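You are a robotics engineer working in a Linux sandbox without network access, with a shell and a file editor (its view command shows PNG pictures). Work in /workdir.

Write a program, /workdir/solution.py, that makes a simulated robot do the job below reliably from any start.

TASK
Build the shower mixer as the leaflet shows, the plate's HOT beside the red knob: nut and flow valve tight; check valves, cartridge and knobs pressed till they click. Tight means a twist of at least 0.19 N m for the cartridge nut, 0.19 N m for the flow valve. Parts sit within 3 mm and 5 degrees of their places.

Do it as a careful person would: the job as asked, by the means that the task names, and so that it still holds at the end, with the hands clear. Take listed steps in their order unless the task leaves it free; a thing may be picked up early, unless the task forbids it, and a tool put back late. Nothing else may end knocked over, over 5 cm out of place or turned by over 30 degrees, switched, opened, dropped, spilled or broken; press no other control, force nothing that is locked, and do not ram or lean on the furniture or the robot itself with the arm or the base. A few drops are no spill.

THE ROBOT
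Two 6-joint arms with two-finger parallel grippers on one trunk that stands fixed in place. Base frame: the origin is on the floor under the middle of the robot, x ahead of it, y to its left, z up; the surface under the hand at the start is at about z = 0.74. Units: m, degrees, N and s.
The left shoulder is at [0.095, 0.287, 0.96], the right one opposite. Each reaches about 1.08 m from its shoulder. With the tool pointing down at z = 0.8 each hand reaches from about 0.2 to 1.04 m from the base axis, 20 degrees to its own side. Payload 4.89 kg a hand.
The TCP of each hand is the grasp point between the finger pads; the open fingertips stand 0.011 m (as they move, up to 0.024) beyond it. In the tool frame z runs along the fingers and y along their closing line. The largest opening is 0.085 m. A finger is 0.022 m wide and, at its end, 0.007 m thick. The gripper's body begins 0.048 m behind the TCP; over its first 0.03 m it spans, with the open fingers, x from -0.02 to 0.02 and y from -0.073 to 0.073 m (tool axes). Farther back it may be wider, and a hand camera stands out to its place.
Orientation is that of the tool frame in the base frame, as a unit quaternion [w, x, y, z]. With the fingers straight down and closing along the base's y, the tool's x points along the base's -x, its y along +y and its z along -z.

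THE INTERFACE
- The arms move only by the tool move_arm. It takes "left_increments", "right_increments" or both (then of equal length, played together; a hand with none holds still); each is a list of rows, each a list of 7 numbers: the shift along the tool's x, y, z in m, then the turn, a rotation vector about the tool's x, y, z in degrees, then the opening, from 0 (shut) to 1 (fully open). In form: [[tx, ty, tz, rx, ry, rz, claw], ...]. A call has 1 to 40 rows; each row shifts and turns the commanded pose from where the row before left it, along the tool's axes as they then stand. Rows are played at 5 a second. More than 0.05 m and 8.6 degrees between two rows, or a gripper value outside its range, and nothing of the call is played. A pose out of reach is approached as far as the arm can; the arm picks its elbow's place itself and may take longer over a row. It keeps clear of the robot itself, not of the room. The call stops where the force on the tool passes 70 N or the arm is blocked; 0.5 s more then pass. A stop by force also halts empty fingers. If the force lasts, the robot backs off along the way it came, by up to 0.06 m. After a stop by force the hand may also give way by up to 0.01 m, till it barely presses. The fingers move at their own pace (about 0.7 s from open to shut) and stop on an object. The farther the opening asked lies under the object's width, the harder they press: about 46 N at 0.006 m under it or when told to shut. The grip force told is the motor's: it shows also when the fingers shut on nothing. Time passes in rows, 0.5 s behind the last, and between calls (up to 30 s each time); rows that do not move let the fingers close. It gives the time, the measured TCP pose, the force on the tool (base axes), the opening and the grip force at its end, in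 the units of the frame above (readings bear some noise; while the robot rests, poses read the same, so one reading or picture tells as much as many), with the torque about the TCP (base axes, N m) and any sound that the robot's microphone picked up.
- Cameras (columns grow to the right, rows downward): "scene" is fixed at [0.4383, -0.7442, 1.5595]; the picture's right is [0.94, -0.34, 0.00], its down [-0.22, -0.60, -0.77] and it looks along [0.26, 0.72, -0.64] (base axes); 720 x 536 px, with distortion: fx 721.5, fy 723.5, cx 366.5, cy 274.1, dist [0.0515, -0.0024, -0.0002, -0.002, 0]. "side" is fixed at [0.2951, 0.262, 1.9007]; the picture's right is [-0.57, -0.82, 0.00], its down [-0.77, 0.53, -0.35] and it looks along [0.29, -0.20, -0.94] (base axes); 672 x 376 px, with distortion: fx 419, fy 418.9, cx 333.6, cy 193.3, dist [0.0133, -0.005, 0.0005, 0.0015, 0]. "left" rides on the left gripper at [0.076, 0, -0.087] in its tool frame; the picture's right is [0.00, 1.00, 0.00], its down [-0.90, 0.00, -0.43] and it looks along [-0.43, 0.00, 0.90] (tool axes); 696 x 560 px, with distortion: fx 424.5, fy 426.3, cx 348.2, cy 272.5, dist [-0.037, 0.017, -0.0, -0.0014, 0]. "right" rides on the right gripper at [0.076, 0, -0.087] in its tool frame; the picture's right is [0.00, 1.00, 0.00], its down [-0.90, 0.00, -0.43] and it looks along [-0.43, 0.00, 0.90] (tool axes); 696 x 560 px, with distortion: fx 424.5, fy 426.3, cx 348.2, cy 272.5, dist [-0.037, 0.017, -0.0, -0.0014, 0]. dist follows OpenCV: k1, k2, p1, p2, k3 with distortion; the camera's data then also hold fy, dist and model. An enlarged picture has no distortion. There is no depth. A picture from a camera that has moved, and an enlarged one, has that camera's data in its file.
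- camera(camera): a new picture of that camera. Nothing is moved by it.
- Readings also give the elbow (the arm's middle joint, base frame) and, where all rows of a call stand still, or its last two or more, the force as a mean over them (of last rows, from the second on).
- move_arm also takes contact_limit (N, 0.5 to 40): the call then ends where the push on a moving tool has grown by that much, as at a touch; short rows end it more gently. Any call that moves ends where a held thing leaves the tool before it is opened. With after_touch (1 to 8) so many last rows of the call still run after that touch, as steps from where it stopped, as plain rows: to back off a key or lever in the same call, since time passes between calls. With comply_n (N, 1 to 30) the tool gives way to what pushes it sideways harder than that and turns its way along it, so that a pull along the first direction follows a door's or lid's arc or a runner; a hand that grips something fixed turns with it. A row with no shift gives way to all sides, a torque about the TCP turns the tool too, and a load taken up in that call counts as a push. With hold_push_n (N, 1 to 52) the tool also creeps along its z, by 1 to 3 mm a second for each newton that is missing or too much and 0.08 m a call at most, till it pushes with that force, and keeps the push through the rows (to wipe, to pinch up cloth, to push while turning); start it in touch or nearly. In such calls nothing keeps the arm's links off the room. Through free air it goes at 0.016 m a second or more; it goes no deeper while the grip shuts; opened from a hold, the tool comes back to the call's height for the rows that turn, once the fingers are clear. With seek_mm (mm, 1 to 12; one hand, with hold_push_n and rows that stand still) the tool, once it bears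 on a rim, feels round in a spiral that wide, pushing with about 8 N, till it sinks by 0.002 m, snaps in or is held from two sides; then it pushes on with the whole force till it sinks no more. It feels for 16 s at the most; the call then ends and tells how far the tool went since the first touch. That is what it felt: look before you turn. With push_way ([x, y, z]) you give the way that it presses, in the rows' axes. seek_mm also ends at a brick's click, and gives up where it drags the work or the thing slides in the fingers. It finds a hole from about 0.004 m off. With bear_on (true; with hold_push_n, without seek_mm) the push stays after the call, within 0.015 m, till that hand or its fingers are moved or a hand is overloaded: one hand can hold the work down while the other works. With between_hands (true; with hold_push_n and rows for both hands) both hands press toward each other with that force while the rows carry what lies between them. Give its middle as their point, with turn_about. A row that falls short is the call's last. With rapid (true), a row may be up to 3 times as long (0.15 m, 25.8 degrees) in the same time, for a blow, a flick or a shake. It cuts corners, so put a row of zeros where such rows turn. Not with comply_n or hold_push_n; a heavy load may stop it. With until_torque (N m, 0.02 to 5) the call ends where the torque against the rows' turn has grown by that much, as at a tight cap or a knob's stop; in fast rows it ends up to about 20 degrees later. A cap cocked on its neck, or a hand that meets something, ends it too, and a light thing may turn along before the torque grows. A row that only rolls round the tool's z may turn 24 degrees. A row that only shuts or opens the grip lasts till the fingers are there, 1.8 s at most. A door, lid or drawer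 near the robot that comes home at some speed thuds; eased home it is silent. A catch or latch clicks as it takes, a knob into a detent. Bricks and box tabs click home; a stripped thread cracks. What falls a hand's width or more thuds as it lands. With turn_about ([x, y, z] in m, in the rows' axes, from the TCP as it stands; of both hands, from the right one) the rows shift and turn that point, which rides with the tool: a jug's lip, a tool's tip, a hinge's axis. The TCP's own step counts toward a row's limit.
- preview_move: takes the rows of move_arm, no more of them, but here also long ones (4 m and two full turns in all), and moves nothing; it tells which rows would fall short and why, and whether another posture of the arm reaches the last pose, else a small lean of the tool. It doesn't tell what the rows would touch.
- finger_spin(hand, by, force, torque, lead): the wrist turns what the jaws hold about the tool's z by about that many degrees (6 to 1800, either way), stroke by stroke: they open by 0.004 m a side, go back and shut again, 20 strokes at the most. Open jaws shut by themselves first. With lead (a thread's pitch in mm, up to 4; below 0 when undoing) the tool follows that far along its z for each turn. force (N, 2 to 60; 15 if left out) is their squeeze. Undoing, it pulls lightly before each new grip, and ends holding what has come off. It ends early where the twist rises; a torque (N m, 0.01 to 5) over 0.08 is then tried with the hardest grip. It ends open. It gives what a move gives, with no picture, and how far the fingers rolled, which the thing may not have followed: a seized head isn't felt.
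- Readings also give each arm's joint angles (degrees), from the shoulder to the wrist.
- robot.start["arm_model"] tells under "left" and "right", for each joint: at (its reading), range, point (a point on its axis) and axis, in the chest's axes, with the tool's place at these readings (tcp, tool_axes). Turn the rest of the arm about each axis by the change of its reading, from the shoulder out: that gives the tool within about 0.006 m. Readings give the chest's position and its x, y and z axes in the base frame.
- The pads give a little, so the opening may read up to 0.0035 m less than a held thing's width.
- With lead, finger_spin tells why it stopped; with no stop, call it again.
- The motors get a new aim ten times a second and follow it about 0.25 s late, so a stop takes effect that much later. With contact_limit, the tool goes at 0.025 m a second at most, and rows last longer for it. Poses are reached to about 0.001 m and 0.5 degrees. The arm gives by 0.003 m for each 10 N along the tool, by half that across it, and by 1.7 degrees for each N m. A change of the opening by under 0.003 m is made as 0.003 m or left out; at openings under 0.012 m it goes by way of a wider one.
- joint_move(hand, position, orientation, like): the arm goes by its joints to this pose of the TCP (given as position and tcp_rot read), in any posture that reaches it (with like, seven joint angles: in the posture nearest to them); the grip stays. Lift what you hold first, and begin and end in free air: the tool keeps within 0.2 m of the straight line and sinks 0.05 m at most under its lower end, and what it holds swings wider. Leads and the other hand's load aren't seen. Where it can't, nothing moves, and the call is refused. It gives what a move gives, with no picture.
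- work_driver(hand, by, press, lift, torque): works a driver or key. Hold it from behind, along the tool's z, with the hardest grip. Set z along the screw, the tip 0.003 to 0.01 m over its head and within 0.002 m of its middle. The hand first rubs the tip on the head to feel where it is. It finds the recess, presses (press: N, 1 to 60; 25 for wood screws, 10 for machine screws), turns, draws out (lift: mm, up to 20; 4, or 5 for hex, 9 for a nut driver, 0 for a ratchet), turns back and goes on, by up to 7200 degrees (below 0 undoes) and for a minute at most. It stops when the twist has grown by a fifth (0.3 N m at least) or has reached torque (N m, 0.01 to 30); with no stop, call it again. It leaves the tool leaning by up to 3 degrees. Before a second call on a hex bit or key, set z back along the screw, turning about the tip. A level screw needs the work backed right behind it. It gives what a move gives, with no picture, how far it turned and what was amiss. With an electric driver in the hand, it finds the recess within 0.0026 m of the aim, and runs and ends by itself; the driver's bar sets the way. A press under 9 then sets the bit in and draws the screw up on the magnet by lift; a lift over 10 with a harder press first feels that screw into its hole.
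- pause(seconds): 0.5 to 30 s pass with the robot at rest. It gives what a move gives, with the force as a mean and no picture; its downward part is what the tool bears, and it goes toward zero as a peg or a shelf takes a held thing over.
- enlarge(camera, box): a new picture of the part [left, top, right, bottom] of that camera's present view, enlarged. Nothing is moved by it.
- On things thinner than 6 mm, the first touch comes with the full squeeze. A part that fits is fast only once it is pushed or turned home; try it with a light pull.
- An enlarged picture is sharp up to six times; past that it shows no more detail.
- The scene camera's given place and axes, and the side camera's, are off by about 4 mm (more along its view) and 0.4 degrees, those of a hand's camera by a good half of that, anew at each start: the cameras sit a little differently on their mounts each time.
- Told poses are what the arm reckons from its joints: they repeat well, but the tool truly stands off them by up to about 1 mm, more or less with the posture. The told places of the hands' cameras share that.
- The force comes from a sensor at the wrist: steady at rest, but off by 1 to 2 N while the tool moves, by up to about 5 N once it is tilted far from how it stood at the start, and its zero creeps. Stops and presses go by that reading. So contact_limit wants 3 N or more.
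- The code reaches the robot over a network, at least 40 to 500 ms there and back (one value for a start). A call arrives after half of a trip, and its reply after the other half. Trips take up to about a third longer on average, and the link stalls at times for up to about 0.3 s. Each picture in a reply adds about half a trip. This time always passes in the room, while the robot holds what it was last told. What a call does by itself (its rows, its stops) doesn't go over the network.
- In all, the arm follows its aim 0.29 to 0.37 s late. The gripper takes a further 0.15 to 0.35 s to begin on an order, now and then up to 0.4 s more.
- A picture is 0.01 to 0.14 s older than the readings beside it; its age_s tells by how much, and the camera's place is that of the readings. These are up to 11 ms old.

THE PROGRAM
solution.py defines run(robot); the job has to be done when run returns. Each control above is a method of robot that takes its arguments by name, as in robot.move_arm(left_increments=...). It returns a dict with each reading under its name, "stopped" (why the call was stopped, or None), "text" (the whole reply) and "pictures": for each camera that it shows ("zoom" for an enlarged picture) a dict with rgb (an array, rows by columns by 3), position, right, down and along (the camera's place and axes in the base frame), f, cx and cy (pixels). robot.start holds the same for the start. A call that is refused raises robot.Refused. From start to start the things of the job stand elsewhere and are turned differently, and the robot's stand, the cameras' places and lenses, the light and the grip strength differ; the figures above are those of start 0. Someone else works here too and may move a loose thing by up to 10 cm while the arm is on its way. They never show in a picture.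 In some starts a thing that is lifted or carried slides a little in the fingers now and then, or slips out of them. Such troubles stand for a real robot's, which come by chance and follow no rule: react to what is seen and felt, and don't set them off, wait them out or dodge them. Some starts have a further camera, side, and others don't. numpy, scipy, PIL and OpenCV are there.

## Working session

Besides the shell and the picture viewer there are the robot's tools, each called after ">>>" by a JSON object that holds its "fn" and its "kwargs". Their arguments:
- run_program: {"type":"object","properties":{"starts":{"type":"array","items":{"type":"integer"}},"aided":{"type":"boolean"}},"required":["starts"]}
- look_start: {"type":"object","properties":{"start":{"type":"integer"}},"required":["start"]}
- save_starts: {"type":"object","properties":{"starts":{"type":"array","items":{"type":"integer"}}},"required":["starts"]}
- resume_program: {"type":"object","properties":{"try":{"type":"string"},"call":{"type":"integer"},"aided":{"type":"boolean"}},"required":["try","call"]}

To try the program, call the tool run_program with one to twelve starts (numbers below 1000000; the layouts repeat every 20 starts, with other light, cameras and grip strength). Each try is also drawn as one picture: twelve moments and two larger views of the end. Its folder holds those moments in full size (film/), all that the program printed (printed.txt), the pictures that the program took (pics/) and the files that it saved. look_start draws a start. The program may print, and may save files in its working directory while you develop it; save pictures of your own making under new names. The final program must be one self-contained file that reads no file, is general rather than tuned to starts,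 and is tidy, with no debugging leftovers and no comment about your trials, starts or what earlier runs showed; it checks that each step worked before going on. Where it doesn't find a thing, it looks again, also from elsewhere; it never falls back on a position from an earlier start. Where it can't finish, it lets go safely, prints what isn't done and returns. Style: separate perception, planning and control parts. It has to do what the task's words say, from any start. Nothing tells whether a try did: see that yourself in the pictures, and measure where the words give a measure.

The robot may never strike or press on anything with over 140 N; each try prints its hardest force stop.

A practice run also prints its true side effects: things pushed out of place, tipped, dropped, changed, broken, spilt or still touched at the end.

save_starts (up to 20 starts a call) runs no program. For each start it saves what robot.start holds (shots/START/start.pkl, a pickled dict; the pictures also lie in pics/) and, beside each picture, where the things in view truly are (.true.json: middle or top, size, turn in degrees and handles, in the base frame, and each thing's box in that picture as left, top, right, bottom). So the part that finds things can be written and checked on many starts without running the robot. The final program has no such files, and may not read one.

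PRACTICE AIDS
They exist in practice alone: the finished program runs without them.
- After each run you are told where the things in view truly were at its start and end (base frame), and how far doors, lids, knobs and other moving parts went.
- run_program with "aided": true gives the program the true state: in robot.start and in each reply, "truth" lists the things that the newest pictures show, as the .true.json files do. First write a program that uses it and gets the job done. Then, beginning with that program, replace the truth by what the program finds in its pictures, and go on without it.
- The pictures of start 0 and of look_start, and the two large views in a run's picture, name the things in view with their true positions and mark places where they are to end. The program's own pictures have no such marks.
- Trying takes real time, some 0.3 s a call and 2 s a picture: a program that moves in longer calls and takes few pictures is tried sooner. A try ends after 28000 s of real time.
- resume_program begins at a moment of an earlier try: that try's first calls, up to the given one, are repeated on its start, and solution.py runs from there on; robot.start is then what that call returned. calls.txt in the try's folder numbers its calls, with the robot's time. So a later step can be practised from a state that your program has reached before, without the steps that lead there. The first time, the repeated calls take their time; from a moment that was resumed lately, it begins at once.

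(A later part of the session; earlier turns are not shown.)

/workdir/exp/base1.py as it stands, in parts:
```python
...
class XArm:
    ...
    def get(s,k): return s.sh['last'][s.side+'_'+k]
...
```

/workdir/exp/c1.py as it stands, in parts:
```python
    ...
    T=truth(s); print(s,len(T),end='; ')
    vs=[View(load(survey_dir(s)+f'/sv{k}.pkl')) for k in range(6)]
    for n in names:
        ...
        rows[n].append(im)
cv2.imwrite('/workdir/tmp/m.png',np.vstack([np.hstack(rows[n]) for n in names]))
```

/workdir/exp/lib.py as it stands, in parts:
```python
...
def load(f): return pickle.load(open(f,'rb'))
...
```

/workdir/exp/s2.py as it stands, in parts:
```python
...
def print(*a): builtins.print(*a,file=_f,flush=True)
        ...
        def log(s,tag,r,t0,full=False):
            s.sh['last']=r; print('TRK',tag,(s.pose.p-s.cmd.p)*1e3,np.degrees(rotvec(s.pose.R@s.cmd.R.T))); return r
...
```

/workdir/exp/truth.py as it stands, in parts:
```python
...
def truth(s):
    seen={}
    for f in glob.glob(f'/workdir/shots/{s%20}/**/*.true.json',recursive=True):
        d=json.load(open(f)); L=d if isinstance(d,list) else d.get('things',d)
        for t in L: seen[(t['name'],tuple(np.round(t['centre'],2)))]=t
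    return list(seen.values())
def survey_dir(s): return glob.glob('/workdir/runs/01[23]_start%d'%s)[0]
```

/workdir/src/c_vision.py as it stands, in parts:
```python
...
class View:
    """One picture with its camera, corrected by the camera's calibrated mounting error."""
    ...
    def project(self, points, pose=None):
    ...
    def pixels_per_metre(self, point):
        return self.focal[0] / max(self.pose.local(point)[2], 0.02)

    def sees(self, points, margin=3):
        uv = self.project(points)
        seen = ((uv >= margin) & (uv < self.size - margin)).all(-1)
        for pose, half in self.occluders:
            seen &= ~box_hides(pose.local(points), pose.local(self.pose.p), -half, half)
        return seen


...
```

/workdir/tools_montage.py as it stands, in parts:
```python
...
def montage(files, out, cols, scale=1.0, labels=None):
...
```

```bash
cd /workdir; cat exp/lib.py exp/truth.py mk.sh show.sh tools_montage.py; wc -l exp/e*.py; cat exp/e9.py exp/e10.py
```

```text
import sys,glob,pickle,time; sys.path.insert(0,'/workdir')
from tools_montage import montage
for _f in sorted(glob.glob('/workdir/src/*.py')): exec(compile(open(_f).read(),_f,'exec'))
def load(f): return pickle.load(open(f,'rb'))
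def overlay(view,items,scale=1,crop=None):
    im=cv2.resize(view.rgb[:,:,::-1],None,fx=scale,fy=scale,interpolation=cv2.INTER_CUBIC)
    for shape,pose in items:
        s=EdgeSamples(view,shape,pose,shifts(1e-3,EX))
        if s.count==0: continue
        fine=max(1.0, 0.12 * MM * view.pixels_per_metre(pose.apply(shape.middle)))
        g,c=nearest_edges(view,s,fine)
        for p,rr,ww in zip(s.uv,g,c):
            cv2.circle(im,tuple(np.round((p+.5)*scale*8-4).astype(int)),9,(0,255,0) if abs(rr)<fine and ww>.3 else (255,0,255),-1,cv2.LINE_AA,3)
    return im
np.set_printoptions(precision=2,suppress=True,linewidth=200)
import json,glob,numpy as np
def truth(s):
    seen={}
    for f in glob.glob(f'/workdir/shots/{s%20}/**/*.true.json',recursive=True):
        d=json.load(open(f)); L=d if isinstance(d,list) else d.get('things',d)
        for t in L: seen[(t['name'],tuple(np.round(t['centre'],2)))]=t
    return list(seen.values())
def survey_dir(s): return glob.glob('/workdir/runs/01[23]_start%d'%s)[0]
#!/bin/bash
cat src/a_*.py src/b_*.py src/c_*.py exp/base1.py exp/base2.py exp/base3.py exp/$1.py > solution.py; python3 -m py_compile solution.py
#!/bin/bash
# show.sh RUN : compact log
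sed 's/real=[0-9.]* //; s/stop=None//; s/\[\]//; s/the commanded pose now[^"]*//g; s/stop=stopped in row/stop@/; s/\["stopped in row[^"]*"\]//; s/the force on the tool changed by as much as was asked/touch/g' runs/$1*/printed.txt | cut -c1-${2:-330}
import sys, cv2, numpy as np
def montage(files, out, cols, scale=1.0, labels=None):
    ims=[cv2.imread(f) if isinstance(f,str) else f for f in files]
    ims=[cv2.resize(i,None,fx=scale,fy=scale,interpolation=cv2.INTER_AREA if scale<1 else cv2.INTER_CUBIC) for i in ims]
    h=max(i.shape[0] for i in ims); w=max(i.shape[1] for i in ims)
    rows=(len(ims)+cols-1)//cols
    M=np.zeros((rows*h,cols*w,3),np.uint8)
    for k,i in enumerate(ims):
        M[k//cols*h:k//cols*h+i.shape[0],k%cols*w:k%cols*w+i.shape[1]]=i
        if labels: cv2.putText(M,str(labels[k]),(k%cols*w+4,k//cols*h+18),0,0.6,(0,255,255),2)
    cv2.imwrite(out,M)
   19 exp/e1.py
   63 exp/e10.py
   28 exp/e2.py
   28 exp/e3.py
   13 exp/e4.py
   20 exp/e5.py
   16 exp/e6.py
   29 exp/e7.py
   20 exp/e8.py
   34 exp/e9.py
  270 total
def run(robot):
    L,R=setup0(robot)
    R.go(R.pose.shifted(.1*EZ),down([0.45,-0.5,1.05]))
    placed=[(CARTRIDGE,L.body@Pose([0,.048,.04])),(NUT,L.body@Pose([0,.048,.056])),(FLOW_VALVE,L.body@Pose([0,-.048,.046]))]
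    for k,(xy,y,yaw) in enumerate((((.657,.442),-48,8),((.782,.252),48,30))):
        L.go(down([*xy,.98]))
        rel=take(L,f'sl{k}',SLEEVE,Pose([*xy,.74]),.0513,.038,yaw,.09)
        L.go(down([*L.pose.p[:2],.94],yaw))
        rel,body=hover(L,f'sl{k}',SLEEVE,rel,(0,y),112,.09,others=placed)
        L.go(L.pose.shifted(-.078*EZ),step=.002,contact_limit=4,tag='insert'); depth(L,rel,body)
        press(L,rel,body,(6,10))
        L.grip(.065); L.go(L.pose.shifted(.08*EZ)); L.still(1)
        p=see(L,f'sl{k}_done',SLEEVE,body@Pose([0,y*MM,.04]),shifts(.001,EX,EY,EZ),.1,[(BODY,body)]+placed); print('  SLEEVE',body.local(p.p)*1e3)
        placed.append((SLEEVE,p))
    L.go(down([0.45,0.55,1.05]))
    R.go(down([.80,-.2,.95]))
    p=Pose([.829,-.212,.74],turn(EZ,-42))
    R.go(look_pose(p.p,.27,-42,10)); R.still(1)
    p=see(R,'plate',PLATE,p,shifts(.003,EX,EY)+turns(2,EZ),.22)
    c=p.apply([0,.048,0]); G=down(c+EZ*(.0045+tip(.0588)),bearing(p.R[:,0])); R.claw=.074/.085
    R.go(G.shifted(.05*EZ)); R.go(G.shifted(.015*EZ),step=.004); R.go(G,step=.003,contact_limit=4); R.grip(0); R.still(2)
    rel=R.pose.inverse()@p
    R.go(G.shifted(.03*EZ)); R.still(1)
    T=R.pose; q=see(R,'plate_h1',PLATE,T@rel,shifts(.0015,EX,EY,EZ)+turns(2,EX,EY,EZ),.24); rel=T.inverse()@q; print('  HELD',rel.p*1e3,rel.axis*57.3)
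    R.go(G.shifted(.13*EZ))
    def aim(z): return R.body@Pose([0,0,z*MM])@rel.inverse()
    R.go(aim(125)); R.go(aim(118)); R.still(1)
    T=R.pose; q=see(R,'plate_h2',PLATE,T@rel,shifts(.0015,EX,EY,EZ)+turns(2,EX,EY,EZ),.24); rel=T.inverse()@q; print('  HELD',rel.p*1e3,rel.axis*57.3)
    R.go(aim(102),step=.004,contact_limit=4); exact(R,aim(100)); print('  plate in body',R.body.local((R.pose@rel).apply([[0,.048,0],[0,-.048,0]]))*1e3)
    R.go(R.pose.shifted(-.03*EZ),step=.001,contact_limit=4,tag='insert'); depth(R,rel,R.body)
    press(R,rel,R.body,(6,10))
    T=R.pose; q=see(R,'plate_h3',PLATE,T@rel,shifts(.0015,EX,EY,EZ)+turns(2,EX,EY,EZ),.24,placed)
    R.grip(.074); R.go(R.pose.shifted(.1*EZ)); R.still(1)
    q=see(R,'plate_done',PLATE,q,shifts(.0015,EX,EY,EZ)+turns(2,EX,EY,EZ),.24,placed); print('  PLATE',R.body.local(q.p)*1e3)
def where(A,name,skip=None):
    A.claw=1.; A.go(Pose([*A.pose.p[:2],1.0],A.pose.R),down([.66,.25 if A.side=='left' else -.1,1.1])); r=A.r.camera(camera=A.side)
    for t in r['truth']:
        if t['name']==name and np.linalg.norm(np.array(t['centre'][:2])-A.body.p[:2])>.07: print(t); return t
def lost(A): return A.get('finger_force')<20 or A.get('width')<.005
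def run(robot):
    L,R=setup0(robot)
    R.go(R.pose.shifted(.1*EZ),down([0.45,-0.5,1.05]))
    placed=[(CARTRIDGE,L.body@Pose([0,.048,.04])),(NUT,L.body@Pose([0,.048,.056]))]
    for k,y in enumerate((-48,48)):
      for attempt in range(3):
        t=where(L,'trim sleeve'); xy=t['centre'][:2]
        if t['tilt']: return
        L.go(down([*xy,.98]))
        rel=take(L,f'sl{k}',SLEEVE,Pose([*xy,.74]),.0513,.038,20,.09)
        if lost(L): continue
        L.go(down([*L.pose.p[:2],.925],20))
        if lost(L): continue
        rel,body=hover(L,f'sl{k}',SLEEVE,rel,(0,y),112,.09,others=placed)
        if lost(L): continue
        L.go(L.pose.shifted(-.078*EZ),step=.002,contact_limit=4,tag='insert'); depth(L,rel,body)
        L.grip(.065); L.go(L.pose.shifted(.08*EZ)); L.still(1)
        p=see(L,f'sl{k}_done',SLEEVE,body@Pose([0,y*MM,.04]),shifts(.001,EX,EY,EZ),.1,[(BODY,body)]+placed); print('  SLEEVE',body.local(p.p)*1e3)
        placed.append((SLEEVE,p)); break
    L.go(down([0.45,0.55,1.05]))
    for attempt in range(4):
        t=where(R,'cover plate')
        p=Pose([*t['centre'][:2],.74],turn(EZ,t['yaw']+90))
        R.go(look_pose(p.p,.27,-42,10)); R.still(1)
        p=see(R,'plate',PLATE,p,shifts(.003,EX,EY)+turns(2,EZ),.22)
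        c=p.apply([0,.048,0]); G=down(c+EZ*(.0045+tip(.0588)),bearing(p.R[:,0])); R.claw=.074/.085
        R.go(G.shifted(.05*EZ)); R.go(G.shifted(.015*EZ),step=.004); R.go(G,step=.003,contact_limit=4); R.grip(0); R.still(2)
        rel=R.pose.inverse()@p
        R.go(G.shifted(.03*EZ),step=.01); R.still(1)
        if lost(R): continue
        T=R.pose; q=see(R,'plate_h1',PLATE,T@rel,shifts(.0015,EX,EY,EZ)+turns(2,EX,EY,EZ),.24); rel=T.inverse()@q; print('  HELD',rel.p*1e3,rel.axis*57.3)
        R.go(G.shifted(.125*EZ),step=.02)
        if lost(R): continue
        def aim(z): return R.body@Pose([0,0,z*MM])@rel.inverse()
        R.go(aim(125),aim(118),step=.02); R.still(1)
        if lost(R): continue
        T=R.pose; q=see(R,'plate_h2',PLATE,T@rel,shifts(.0015,EX,EY,EZ)+turns(2,EX,EY,EZ),.24); rel=T.inverse()@q; print('  HELD',rel.p*1e3,rel.axis*57.3)
        R.go(aim(102),step=.004,contact_limit=4); R.go(aim(100)); print('  plate in body',R.body.local((R.pose@rel).apply([[0,.048,0],[0,-.048,0]]))*1e3)
        R.go(R.pose.shifted(-.03*EZ),step=.001,contact_limit=4,tag='insert'); depth(R,rel,R.body)
        press(R,rel,R.body,(6,10))
        T=R.pose; q=see(R,'plate_h3',PLATE,T@rel,shifts(.0015,EX,EY,EZ)+turns(2,EX,EY,EZ),.24,placed)
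        R.grip(.074); R.go(R.pose.shifted(.1*EZ)); R.still(1)
        q=see(R,'plate_done',PLATE,q,shifts(.0015,EX,EY,EZ)+turns(2,EX,EY,EZ),.24,placed); print('  PLATE',R.body.local(q.p)*1e3)
        placed.append((PLATE,q)); break
    R.go(down([0.45,-0.5,1.05]))
    for attempt in range(3):
        t=where(L,'temperature knob'); xy=t['centre'][:2]
        if t['tilt']: return
        L.go(down([*xy,.98]))
        rel=take(L,'knob',KNOB,Pose([*xy,.74]),.044,.010,20,.07)
        if lost(L): continue
        L.go(down([*L.pose.p[:2],.90],20))
        rel,body=hover(L,'knob',KNOB,rel,(0,48),112,.07,others=placed)
        if lost(L): continue
        L.go(L.pose.shifted(-.02*EZ),step=.001,contact_limit=4,tag='insert'); depth(L,rel,body)
        press(L,rel,body,(8,12,16,20,25,30,35,40,45))
        L.grip(.06); L.go(L.pose.shifted(.08*EZ)); L.still(1)
        p=see(L,'knob_done',KNOB,body@Pose([0,.048,.098]),shifts(.001,EX,EY,EZ),.08); print('  KNOB',body.local(p.p)*1e3); break
```

```bash
cd /workdir; cat exp/s1.py; echo ------; cat exp/s2.py; echo -----; cat exp/t1.py; echo ----; cat exp/e5.py exp/e6.py exp/e7.py exp/e8.py; ls runs/012_start3 runs/012_start3/pics; ls shots/3 shots/3/pics; cat shots/3/pics/*scene*.true.json | head -80
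```

```text
def run(robot):
    L,R=arms(robot); k=0
    for A,ys in ((L,[.42]),(R,[.02,-.38])):
        for y in ys:
            for x,d,pitch in ((.84,.48,25),(.53,.44,0))[::1 if y!=-.38 else -1]:
                A.go(look_pose([x,y,.74],d,0,pitch)); A.still(1); A.shot(f'sv{k}'); k+=1
        A.go(down([.40,.62 if A is L else -.62,1.08]))
------
import builtins
_f=open('log.txt','w')
def print(*a): builtins.print(*a,file=_f,flush=True)
def run(robot):
    L,R=arms(robot); k=0
    for A,ys in ((L,[.42]),(R,[.02,-.38])):
        for y in ys:
            for x,d,pitch in ((.84,.48,25),(.53,.44,0))[::1 if y!=-.38 else -1]:
                A.go(look_pose([x,y,.74],d,0,pitch)); A.still(1); A.shot(f'sv{k}'); k+=1
        A.go(down([.40,.62 if A is L else -.62,1.08]))
    r=robot.preview_move(right_increments=[[-.2,.5,0,0,0,0,1],[-.6,0,0,0,0,0,1],[.6,0,0,0,0,170,1],[0,0,0,0,0,100,1]]); print({k:v for k,v in r.items() if k!='pictures'})
    r=robot.preview_move(right_increments=[[-.2,.5,0,0,0,0,1],[0,0,.1,0,0,0,1]]); print({k:v for k,v in r.items() if k!='pictures'})
    r=robot.preview_move(right_increments=[[-.2,.5,0,0,0,0,1],[.5,.1,.1,0,0,0,1]]); print({k:v for k,v in r.items() if k!='pictures'})
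    # tracking test with commanded pose kept
    class C(XArm):
        cmd=None
        def rows(s,wps,step=0.045,ang=8.):
            a=s.cmd;rows=[]
            for b in wps:
                rv=rotvec(a.R.T@b.R); n=max(1,int(np.ceil(max(np.linalg.norm(b.p-a.p)/step,np.degrees(np.linalg.norm(rv))/ang))))
                R=a.R;d=(b.p-a.p)/n
                for i in range(n):
                    rows.append([float(v) for v in [*(R.T@d),*np.degrees(rv/n),s.claw]]); R=R@Rotation.from_rotvec(rv/n).as_matrix()
                a=b
            s.cmd=a
            return rows
        def log(s,tag,r,t0,full=False):
            s.sh['last']=r; print('TRK',tag,(s.pose.p-s.cmd.p)*1e3,np.degrees(rotvec(s.pose.R@s.cmd.R.T))); return r
    A=C(robot,'right',R.sh); A.cmd=A.pose; rng=np.random.default_rng(1)
    for k in range(4):
        T=down([.65+.1*rng.uniform(-1,1),.1*rng.uniform(-1,1),.93],rng.uniform(-40,40))
        A.go(T.shifted(.03*EZ),tag='fast'); A.still(1)
        A.go(T.shifted(.02*EZ),step=.002,tag='slow10'); A.go(T.shifted(.015*EZ),step=.001,contact_limit=4,tag='slow5'); A.go(T,step=.0015,contact_limit=4,tag='slow15')
        A.go(T.shifted(.0005*EX),tag='x+.5'); A.go(T.shifted(.0005*EX+.0005*EY),tag='y+.5')
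        A.go(down([.55,-.3,1.0]),tag='away')
-----
from lib import *
from scipy.optimize import least_squares
B='/workdir/runs/003_start0/'
views=[View(load(B+f'body{i}_z.pkl')) for i in range(7)]
fits=[];ims=[]
for v in views:
    t=time.time()
    p,q=fit_shape(v,BODY,Pose([.697,.121,.74],turn(EZ,9)),shifts(.004,EX,EY,EZ)+turns(2,EZ)+turns(.5,EX,EY))
    print(p.p*1e3,np.degrees(rotvec(p.R)),q,time.time()-t); fits.append(p); ims.append(overlay(v,[(BODY,p)]))
K=np.array([[0,48,70],[0,-48,70],[17,0,50],[-17,0,50],[49,95,18],[-49,95,18],[49,-95,18],[-49,-95,18]])*MM
def res(x):
    fix=Pose().twisted(x[:6],np.zeros(3)); b=Pose(x[6:9],turn(EZ,x[9]))
    return np.concatenate([(v.project(b.apply(K),v.told@fix)-v.project(p.apply(K))).ravel()/v.pixels_per_metre(b.p)/MM for v,p in zip(views,fits)]+[x[:3]/.01,x[3:6]/.02])
r=least_squares(res,np.r_[np.zeros(6),.697,.121,.74,8],x_scale='jac');x=r.x
print(x[:3]*1e3,np.degrees(x[3:6]),x[6:9]*1e3,x[9]); print(r.fun[:-6].reshape(7,8,2).mean(1),r.fun.std())
fix=Pose().twisted(x[:6],np.zeros(3))
for v,p in zip(views,fits):
    q=v.told@fix@v.told.inverse()@p; print(q.apply(BODY.middle)*1e3,np.degrees(rotvec(q.R)))
montage(ims[1:],'/workdir/tmp/m1.png',3,0.95)
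----
def run(robot):
    L,R=setup0(robot)
    p=which_way(R,'red_way',CHECK_VALVE,[.591,.142,.7467],73,.04)
    p=relocate(R,'red',CHECK_VALVE,p,.0134,.0115,[.55,-.2],-90,.04)
    p=stand(R,'red',CHECK_VALVE,p,.0134,.0158,.0009,[.55,-.2],-40,.04)
    rel=take(R,'red',CHECK_VALVE,p,.0134,.012,8,.04)
    rel,body=hover(R,'red',CHECK_VALVE,rel,(17,0),50,.04)
    R.go(R.pose.shifted(-.014*EZ),step=.001,contact_limit=4,tag='insert'); depth(R,rel,body)
    press(R,rel,body,(8,12,16,20,25,30))
    R.grip(.024); R.go(R.pose.shifted(.08*EZ))
    p=which_way(R,'cart_way',CARTRIDGE,[.496,.061,.753],178,.09)
    p=relocate(R,'cart',CARTRIDGE,p,.026,.022,[.55,-.2],-90,.09)
    p=stand(R,'cart',CARTRIDGE,p,.026,.022,.002,[.55,-.2],-40,.09)
    rel=take(R,'cart',CARTRIDGE,p,.018,.036,8,.08)
    rel,body=hover(R,'cart',CARTRIDGE,rel,(0,48),70,.08)
    R.go(R.pose.shifted(-.034*EZ),step=.0015,contact_limit=4,tag='insert'); depth(R,rel,body)
    press(R,rel,body,(8,12,16,20,25,30,35,40))
    held(R,'cart_h5',CARTRIDGE,rel,.06)
    R.grip(.034); R.go(R.pose.shifted(.08*EZ)); R.still(1)
    see(R,'cart_done',CARTRIDGE,body@Pose([0,.048,.04]),shifts(.003,EZ),.08,[(BODY,body)])
def run(robot):
    L,R=setup0(robot)
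    R.go(R.pose.shifted(.05*EZ),down([0.45,-0.5,1.05]))
    L.go(down([.408,.338,.95]))
    p=Pose([.408,.338,.74])
    rel=take(L,'nut',NUT,p,.045,.004,8,.07)
    cart=L.body@Pose([0,.048,.04])
    rel,body=hover(L,'nut',NUT,rel,(0,48),112,.08,others=[(CARTRIDGE,cart)])
    L.go(L.pose.shifted(-.06*EZ),step=.002,contact_limit=4,tag='insert'); depth(L,rel,body)
    press(L,rel,body,(6,))
    for k in range(8):
        r=L.call('finger_spin',hand='left',by=360,force=20,torque=.3,lead=1.5); depth(L,rel,body)
        if k==0: print(r['text'])
        v=snap(L,f'nut_s{k}',body.apply([0,.048,.07]),.08)
        p,q=fit_shape(v,NUT,L.pose@rel,shifts(.002,EZ)+shifts(.0005,EX,EY),[(CARTRIDGE,cart)]); dbg(f'nut_s{k}',v,[(NUT,p)]); print('  NUT',body.local(p.p)*1e3,q)
        if 'twist' in r['text'] or 'tight' in r['text']: print(r['text']); break
def run(robot):
    L,R=setup0(robot)
    R.go(R.pose.shifted(.05*EZ),down([0.45,-0.5,1.05]))
    L.go(down([.408,.338,.95]))
    p=Pose([.408,.338,.74])
    rel=take(L,'nut',NUT,p,.045,.004,8,.07)
    cart=L.body@Pose([0,.048,.04])
    rel,body=hover(L,'nut',NUT,rel,(0,48),112,.08,others=[(CARTRIDGE,cart)])
    L.go(L.pose.shifted(-.06*EZ),step=.002,contact_limit=4,tag='insert'); depth(L,rel,body)
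    press(L,rel,body,(6,))
    r=L.call('finger_spin',hand='left',by=1500,force=20,torque=.3,lead=1.6); depth(L,rel,body)
    v=snap(L,f'nut_s',body.apply([0,.048,.07]),.08)
    p,q=fit_shape(v,NUT,L.pose@rel,shifts(.002,EZ)+shifts(.0005,EX,EY),[(CARTRIDGE,cart)]); dbg(f'nut_s',v,[(NUT,p)]); print('  NUT',body.local(p.p)*1e3,q)
    L.grip(0); L.still(3)
    for k in range(3): L.play([[0,0,0,0,0,1,0]]*3+[[0,0,0,0,0,0,0]]*2,until_torque=.25)
    L.grip(.06)
    L.go(L.pose.shifted(.1*EZ),down([0.45,0.55,1.05]))
    R.go(down([.642,-.044,.95]))
    p=which_way(R,'flow_way',FLOW_VALVE,[.642,-.044,.759],130,.09,80)
    p=stand(R,'flow',FLOW_VALVE,p,.0346,.030,.004,[.55,-.2],-40,.09,True)
    rel=take(R,'flow',FLOW_VALVE,p,.0346,.026,8,.08,True)
    rel,body=hover(R,'flow',FLOW_VALVE,rel,(0,-48),70,.08,True)
    R.go(R.pose.shifted(-.03*EZ),step=.0015,contact_limit=4,tag='insert'); depth(R,rel,body)
    press(R,rel,body,(6,))
    for k in range(6):
        r=R.call('finger_spin',hand='right',by=360,force=20,torque=.3,lead=1.5); depth(R,rel,body)
        v=snap(R,f'flow_s{k}',body.apply([0,-.048,.08]),.08)
        p,q=fit_shape(v,FLOW_VALVE,R.pose@rel,shifts(.002,EZ)+shifts(.0005,EX,EY)+turns(15,EZ),[(BODY,body)]); dbg(f'flow_s{k}',v,[(FLOW_VALVE,p)]); print('  FLOW',body.local(p.p)*1e3,bearing(p.R[:,0]),q)
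        if r['stopped']: break
def run(robot):
    L,R=setup0(robot)
    r=L.call('finger_spin',hand='left',by=720,force=20,torque=.3,lead=1.6)
    L.grip(0); L.still(3)
    for k in range(2): L.play([[0,0,0,0,0,1,0]]*3+[[0,0,0,0,0,0,0]]*2,until_torque=.25)
    L.grip(.06)
    L.go(L.pose.shifted(.1*EZ),down([0.45,0.55,1.05]))
    R.go(down([.642,-.044,.95]))
    p=which_way(R,'flow_way',FLOW_VALVE,[.642,-.044,.759],130,.09,80)
    p=stand(R,'flow',FLOW_VALVE,p,.040,.030,.004,[.55,-.2],-40,.09,True)
    rel=take(R,'flow',FLOW_VALVE,p,.0346,.026,8,.08,True)
    if R.get('width')<.02: return
    rel,body=hover(R,'flow',FLOW_VALVE,rel,(0,-48),70,.08,True)
    R.go(R.pose.shifted(-.03*EZ),step=.0015,contact_limit=4,tag='insert'); depth(R,rel,body)
    press(R,rel,body,(6,))
    for k in range(6):
        r=R.call('finger_spin',hand='right',by=360,force=20,torque=.3,lead=1.5); depth(R,rel,body)
        v=snap(R,f'flow_s{k}',body.apply([0,-.048,.08]),.08)
        p,q=fit_shape(v,FLOW_VALVE,R.pose@rel,shifts(.002,EZ)+shifts(.0005,EX,EY)+turns(15,EZ),[(BODY,body)]); dbg(f'flow_s{k}',v,[(FLOW_VALVE,p)]); print('  FLOW',body.local(p.p)*1e3,bearing(p.R[:,0]),q)
        if r['stopped']: break
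runs/012_start3:
calls.txt
film
film.png
pics
printed.txt
solution.py
sv0.pkl
sv0.png
sv1.pkl
sv1.png
sv2.pkl
sv2.png
sv3.pkl
sv3.png
sv4.pkl
sv4.png
sv5.pkl
sv5.png

runs/012_start3/pics:
000_left.json
000_left.png
000_right.json
000_right.png
000_scene.json
000_scene.png
000_side.json
000_side.png
003_left.json
003_left.png
007_left.json
007_left.png
012_right.json
012_right.png
016_right.json
016_right.png
019_right.json
019_right.png
023_right.json
023_right.png
shots/3:
pics
start.pkl

shots/3/pics:
000_left.json
000_left.png
000_left.true.json
000_right.json
000_right.png
000_right.true.json
000_scene.json
000_scene.png
000_scene.true.json
000_side.json
000_side.png
000_side.true.json
{"time_s": 0.0, "things": [{"name": "trim sleeve", "centre": [0.554, 0.167, 0.769], "size": [0.056, 0.056, 0.058], "yaw": 95.0, "tilt": 0, "foot_top_z": [0.74, 0.798], "box": [218, 290, 245, 326]}, {"name": "trim sleeve", "centre": [0.751, 0.246, 0.769], "size": [0.056, 0.056, 0.058], "yaw": -142.0, "tilt": 0, "foot_top_z": [0.74, 0.798], "box": [271, 248, 295, 277]}, {"name": "cover plate", "centre": [0.802, -0.368, 0.747], "size": [0.19, 0.11, 0.014], "yaw": 59.0, "tilt": 0, "foot_top_z": [0.74, 0.754], "box": [454, 354, 542, 427]}, {"name": "red check valve", "centre": [0.486, 0.042, 0.747], "size": [0.014, 0.014, 0.023], "yaw": -134.0, "tilt": 90, "foot_top_z": [0.74, 0.754], "box": [234, 349, 243, 362]}, {"name": "blue check valve", "centre": [0.5, -0.117, 0.747], "size": [0.014, 0.014, 0.023], "yaw": -74.0, "tilt": 90, "foot_top_z": [0.74, 0.754], "box": [284, 386, 298, 397]}, {"name": "thermostat cartridge", "centre": [0.776, 0.006, 0.753], "size": [0.026, 0.026, 0.072], "yaw": 98.0, "tilt": 90, "foot_top_z": [0.74, 0.766], "box": [348, 299, 373, 317]}, {"name": "cartridge nut",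 "centre": [0.539, 0.245, 0.751], "size": [0.045, 0.045, 0.022], "yaw": 174.0, "tilt": 0, "foot_top_z": [0.74, 0.762], "box": [196, 292, 217, 311]}, {"name": "flow valve", "centre": [0.717, -0.149, 0.759], "size": [0.04, 0.035, 0.066], "yaw": -13.0, "tilt": 80, "foot_top_z": [0.736, 0.782], "box": [373, 335, 396, 356]}, {"name": "temperature knob", "centre": [0.637, 0.225, 0.757], "size": [0.044, 0.044, 0.034], "yaw": -3.0, "tilt": 0, "foot_top_z": [0.74, 0.774], "box": [239, 276, 259, 298]}, {"name": "flow knob", "centre": [0.646, -0.26, 0.757], "size": [0.044, 0.044, 0.034], "yaw": 121.0, "tilt": 0, "foot_top_z": [0.74, 0.774], "box": [387, 377, 410, 405]}]}
```

View /workdir/start0/pics/000_scene.png

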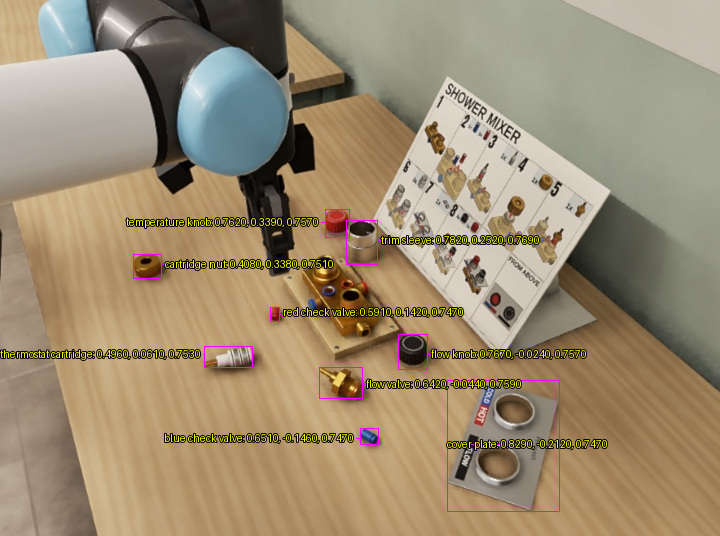

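```bash
cd /workdir; python3 -c "
from tools_montage import montage
import glob
for n,s in enumerate((3,14)):
    d=glob.glob('runs/01[23]_start%d'%s)[0]
    montage([d+'/sv%d.png'%k for k in (0,2,5,1,3,4)],'tmp/m%d.png'%n,3,0.9)
"; python3 -c "
import sys; sys.path.insert(0,'/workdir/exp')
from truth import *
for s in range(20):
    print(s,' | '.join('%s %.0f,%.0f%s'%(t['name'].replace('thermostat ','').replace(' check valve','').replace('trim ','').replace('cover ','').replace('cartridge nut','nut').replace('temperature','t').replace('flow ','f'),t['centre'][0]*1e3,t['centre'][1]*1e3,'L' if t['tilt'] else '') for t in sorted(truth(s),key=lambda t:t['name'])))
"
```

```text
0 blue 651,-146L | nut 408,338 | plate 829,-212 | fknob 767,-24 | fvalve 642,-44L | red 591,142L | t knob 762,339 | cartridge 496,61L | sleeve 782,252 | sleeve 657,442
1 blue 655,-219L | nut 733,96 | plate 961,-541 | fknob 622,-305 | fvalve 824,-366L | red 796,94L | t knob 903,-26 | cartridge 924,-244L | sleeve 690,-75 | sleeve 548,-4
2 blue 720,-231L | nut 651,256 | plate 951,-243 | fknob 644,-61 | fvalve 783,-101L | red 642,62L | t knob 779,261 | cartridge 868,-34L | sleeve 568,170 | sleeve 574,325
3 blue 500,-117L | nut 539,245 | plate 802,-368 | fknob 646,-260 | fvalve 717,-149L | red 486,42L | t knob 637,225 | cartridge 776,6L | sleeve 554,167 | sleeve 751,246
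4 blue 574,-149L | nut 643,312 | plate 897,-375 | fknob 718,-246 | fvalve 839,-177 | red 631,59L | t knob 923,258 | cartridge 628,-81L | sleeve 956,345 | sleeve 649,213
5 blue 573,-164L | nut 536,309 | plate 771,-292 | fknob 548,-252 | fvalve 716,-138L | red 532,182L | t knob 657,253 | cartridge 744,33L | sleeve 648,470 | sleeve 434,162
6 blue 667,10L | nut 510,428 | plate 897,-95 | fknob 716,-104 | fvalve 736,65L | red 610,283L | t knob 705,401 | cartridge 574,65L | sleeve 621,431 | sleeve 490,598
7 blue 637,70L | nut 543,190 | plate 975,-229 | fknob 827,-220 | fvalve 839,-77L | red 663,216L | t knob 825,365 | cartridge 890,39L | sleeve 909,189 | sleeve 655,432
8 blue 540,-27L | nut 575,111 | plate 630,-451 | fknob 537,-170 | fvalve 674,-158L | red 590,-49L | t knob 834,151 | cartridge 483,171L | sleeve 843,308 | sleeve 525,254
9 blue 633,-40L | nut 594,252 | plate 767,-344 | fknob 814,-213 | fvalve 804,-104L | red 619,33L | t knob 810,261 | cartridge 740,190L | sleeve 535,332 | sleeve 531,145
10 blue 620,-161L | nut 683,316 | plate 952,-238 | fknob 758,-216 | fvalve 775,-143L | red 591,98L | t knob 769,284 | cartridge 856,79L | sleeve 724,203 | sleeve 832,380
11 blue 711,-229L | nut 574,333 | plate 824,-321 | fknob 670,-310 | fvalve 628,-93L | red 513,33L | t knob 783,158 | cartridge 593,98L | sleeve 718,251 | sleeve 655,395
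12 blue 594,-79L | nut 784,330 | plate 866,-235 | fknob 719,-170 | fvalve 798,-69L | red 556,220L | t knob 895,239 | cartridge 576,83L | sleeve 669,81 | sleeve 693,182
13 blue 593,-47L | nut 819,176 | plate 672,-435 | fknob 653,-241 | fvalve 761,-272L | red 703,113L | t knob 901,267 | cartridge 694,-101L | sleeve 777,284 | sleeve 534,135
14 blue 707,-69L | nut 645,356 | plate 798,-373 | fknob 705,-210 | fvalve 644,-69 | red 673,100L | t knob 872,214 | cartridge 831,-71L | sleeve 640,188 | sleeve 684,275
15 blue 471,-125L | nut 567,206 | plate 749,-278 | fknob 529,-291 | fvalve 541,-203L | red 517,37L | t knob 759,259 | cartridge 444,-21L | sleeve 665,195 | sleeve 633,298
16 blue 683,79L | nut 730,561 | plate 955,-28 | fknob 770,13 | fvalve 841,-5 | red 628,335L | t knob 801,493 | cartridge 680,391L | sleeve 593,166 | sleeve 784,389
17 blue 632,-220L | nut 720,91 | plate 867,-534 | fknob 602,-340 | fvalve 750,-364L | red 697,-90L | t knob 925,-71 | cartridge 721,-10L | sleeve 605,-154 | sleeve 771,196
18 blue 528,-34L | nut 511,194 | plate 891,-314 | fknob 459,-212 | fvalve 688,-286L | leaflet 855,46 | red 464,-98L | t knob 704,136 | cartridge 616,165L | sleeve 679,256 | sleeve 524,91
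19 blue 672,-55L | nut 441,237 | plate 909,-186 | fknob 684,-162 | fvalve 762,-58 | red 740,280L | t knob 674,314 | cartridge 605,57L | sleeve 523,52 | sleeve 702,400
```

View /workdir/tmp/m0.png

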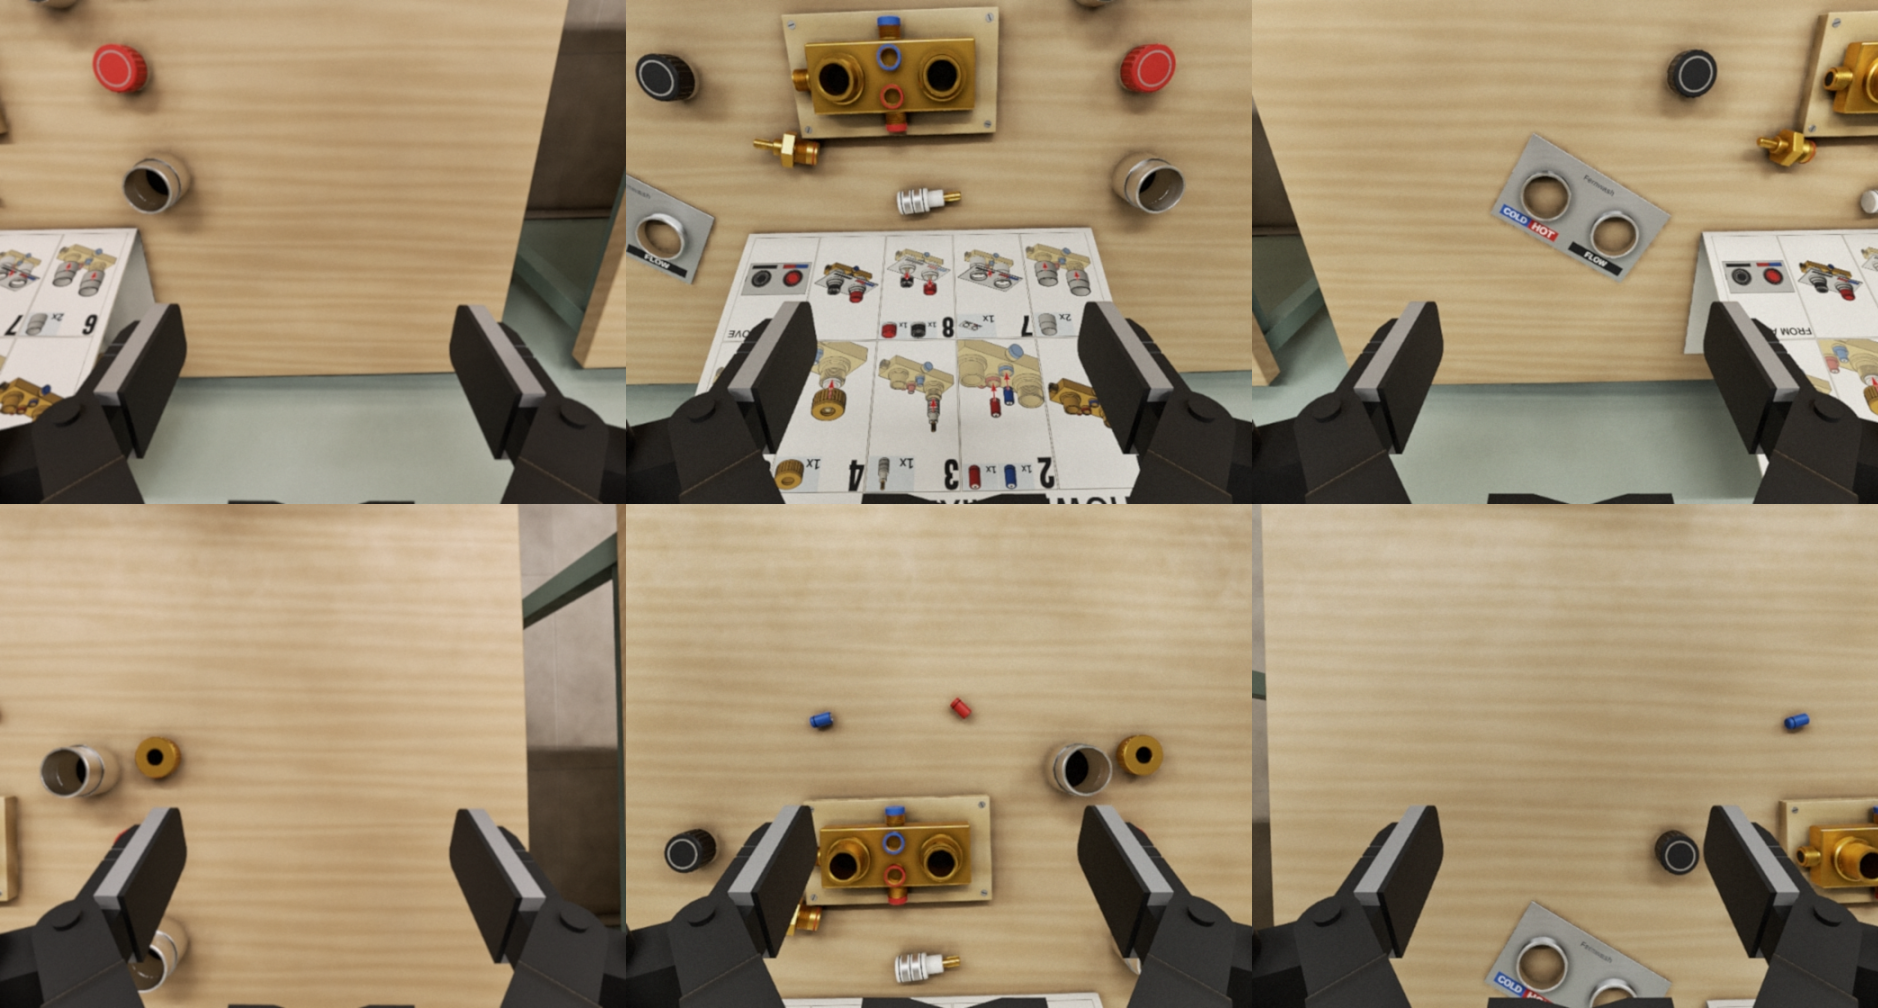

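View /workdir/tmp/m1.png

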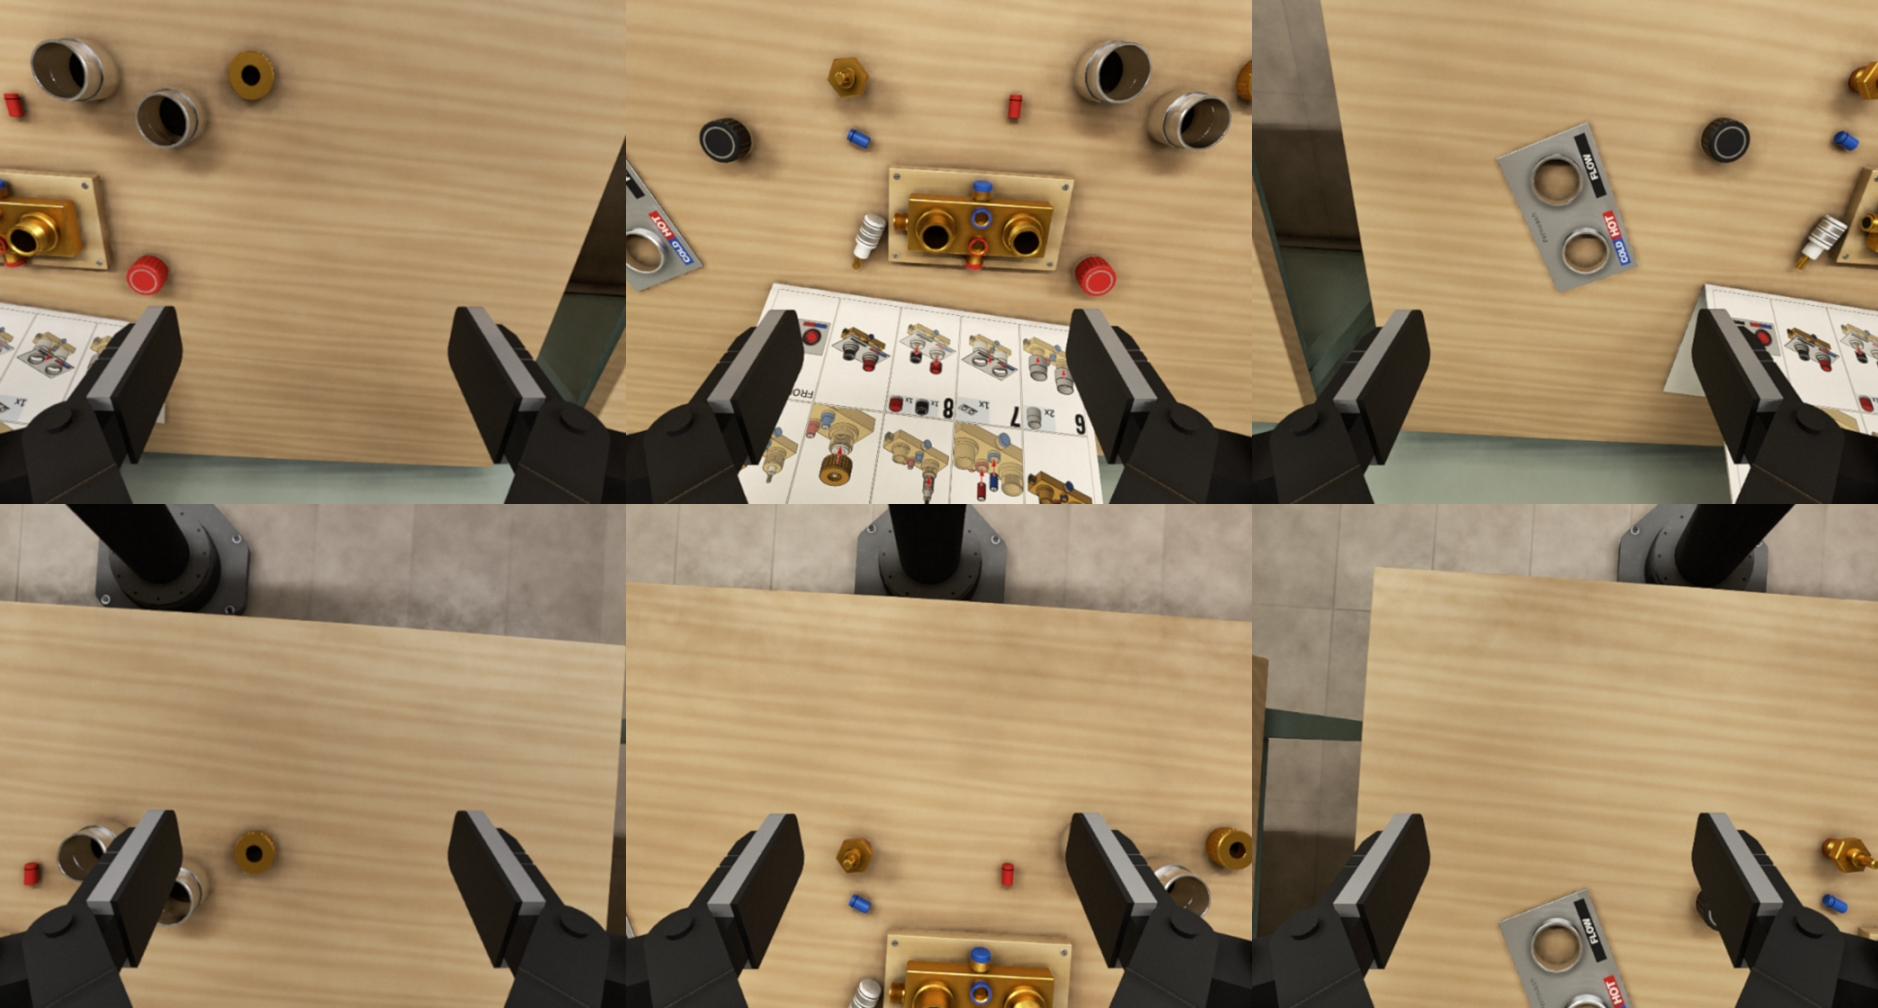

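```bash
cd /workdir/exp; cat > col.py <<'EOF'
from lib import *
from truth import *
# scatter of log-chroma per part
cols={'red':(0,0,255),'blue':(255,0,0),'nut':(0,200,255),'flow valve':(0,140,200),'cartridge':(255,255,0),'plate':(160,160,160),'sleeve':(255,0,255),'flow knob':(0,255,0),'wood':(255,255,255)}
S={k:[] for k in cols}
for s in range(20):
    T=truth(s)
    for k in range(6):
        v=View(load(survey_dir(s)+f'/sv{k}.pkl'))
        im=v.smooth+6
        L=np.log(im); f=np.dstack([L[...,0]-L[...,1],L[...,2]-L[...,1],L[...,1]])
        g=np.array([[x,y,.74] for x in np.arange(.42,.9,.01) for y in np.arange(-.5,.5,.01)]); uv=v.project(g); ok=v.sees(g)&(uv[:,1]<320); uv=uv[ok].astype(int)
        w=f[uv[:,1],uv[:,0]]; ref=np.median(w,0)
        if k in(0,2): print(s,k,ref,np.exp(ref[2]))
        S['wood'].append((w-ref)[::10])
        for t in T:
            key={'red check valve':'red','temperature knob':'red','blue check valve':'blue','cartridge nut':'nut','thermostat cartridge':'cartridge','cover plate':'plate','trim sleeve':'sleeve'}.get(t['name'],t['name'])
            if key not in S: continue
            c=np.array(t['centre']); uv=v.project(c)
            if not(20<uv[0]<676 and 20<uv[1]<310): continue
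            r=min(t['size'][:2])*.33*v.pixels_per_metre(c)
            p=(uv+np.random.uniform(-1,1,(60,2))*r).astype(int).clip(0,[695,559]); S[key].append(f[p[:,1],p[:,0]]-ref)
ims=[]
for ax in((0,1),(2,1)):
    im=np.zeros((800,800,3),np.uint8)
    rg=[(-1.5,2),(-1.6,1.4),(-2.6,.7)]
    def px(v,a): return int((v-rg[a][0])/(rg[a][1]-rg[a][0])*800)
    for v in np.arange(-2.5,2.1,.25):
        cv2.line(im,(px(v,ax[0]),0),(px(v,ax[0]),800),(50,50,50)); cv2.line(im,(0,800-px(v,ax[1])),(800,800-px(v,ax[1])),(50,50,50))
        cv2.putText(im,'%.2f'%v,(px(v,ax[0]),795),0,.35,(255,255,255)); cv2.putText(im,'%.2f'%v,(0,800-px(v,ax[1])),0,.35,(255,255,255))
    for k in cols:
        for p in np.vstack(S[k]): cv2.circle(im,(px(p[ax[0]],ax[0]),800-px(p[ax[1]],ax[1])),0,cols[k])
    ims.append(im)
montage(ims,'/workdir/tmp/m.png',2)
EOF
python3 col.py | awk 'NR%4==1'
```

```text
0 0 [ 0.16 -0.3   4.96] 142.65889
2 0 [ 0.17 -0.29  5.14] 169.91013
4 0 [ 0.11 -0.23  5.31] 201.7391
6 0 [ 0.24 -0.35  4.56] 95.41098
8 0 [ 0.21 -0.35  4.94] 139.98956
10 0 [ 0.13 -0.26  5.05] 156.14992
12 0 [ 0.12 -0.22  5.08] 160.09013
14 0 [ 0.19 -0.31  5.  ] 147.93857
16 0 [ 0.2  -0.33  5.19] 179.61229
18 0 [ 0.2  -0.34  5.09] 161.80826
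```

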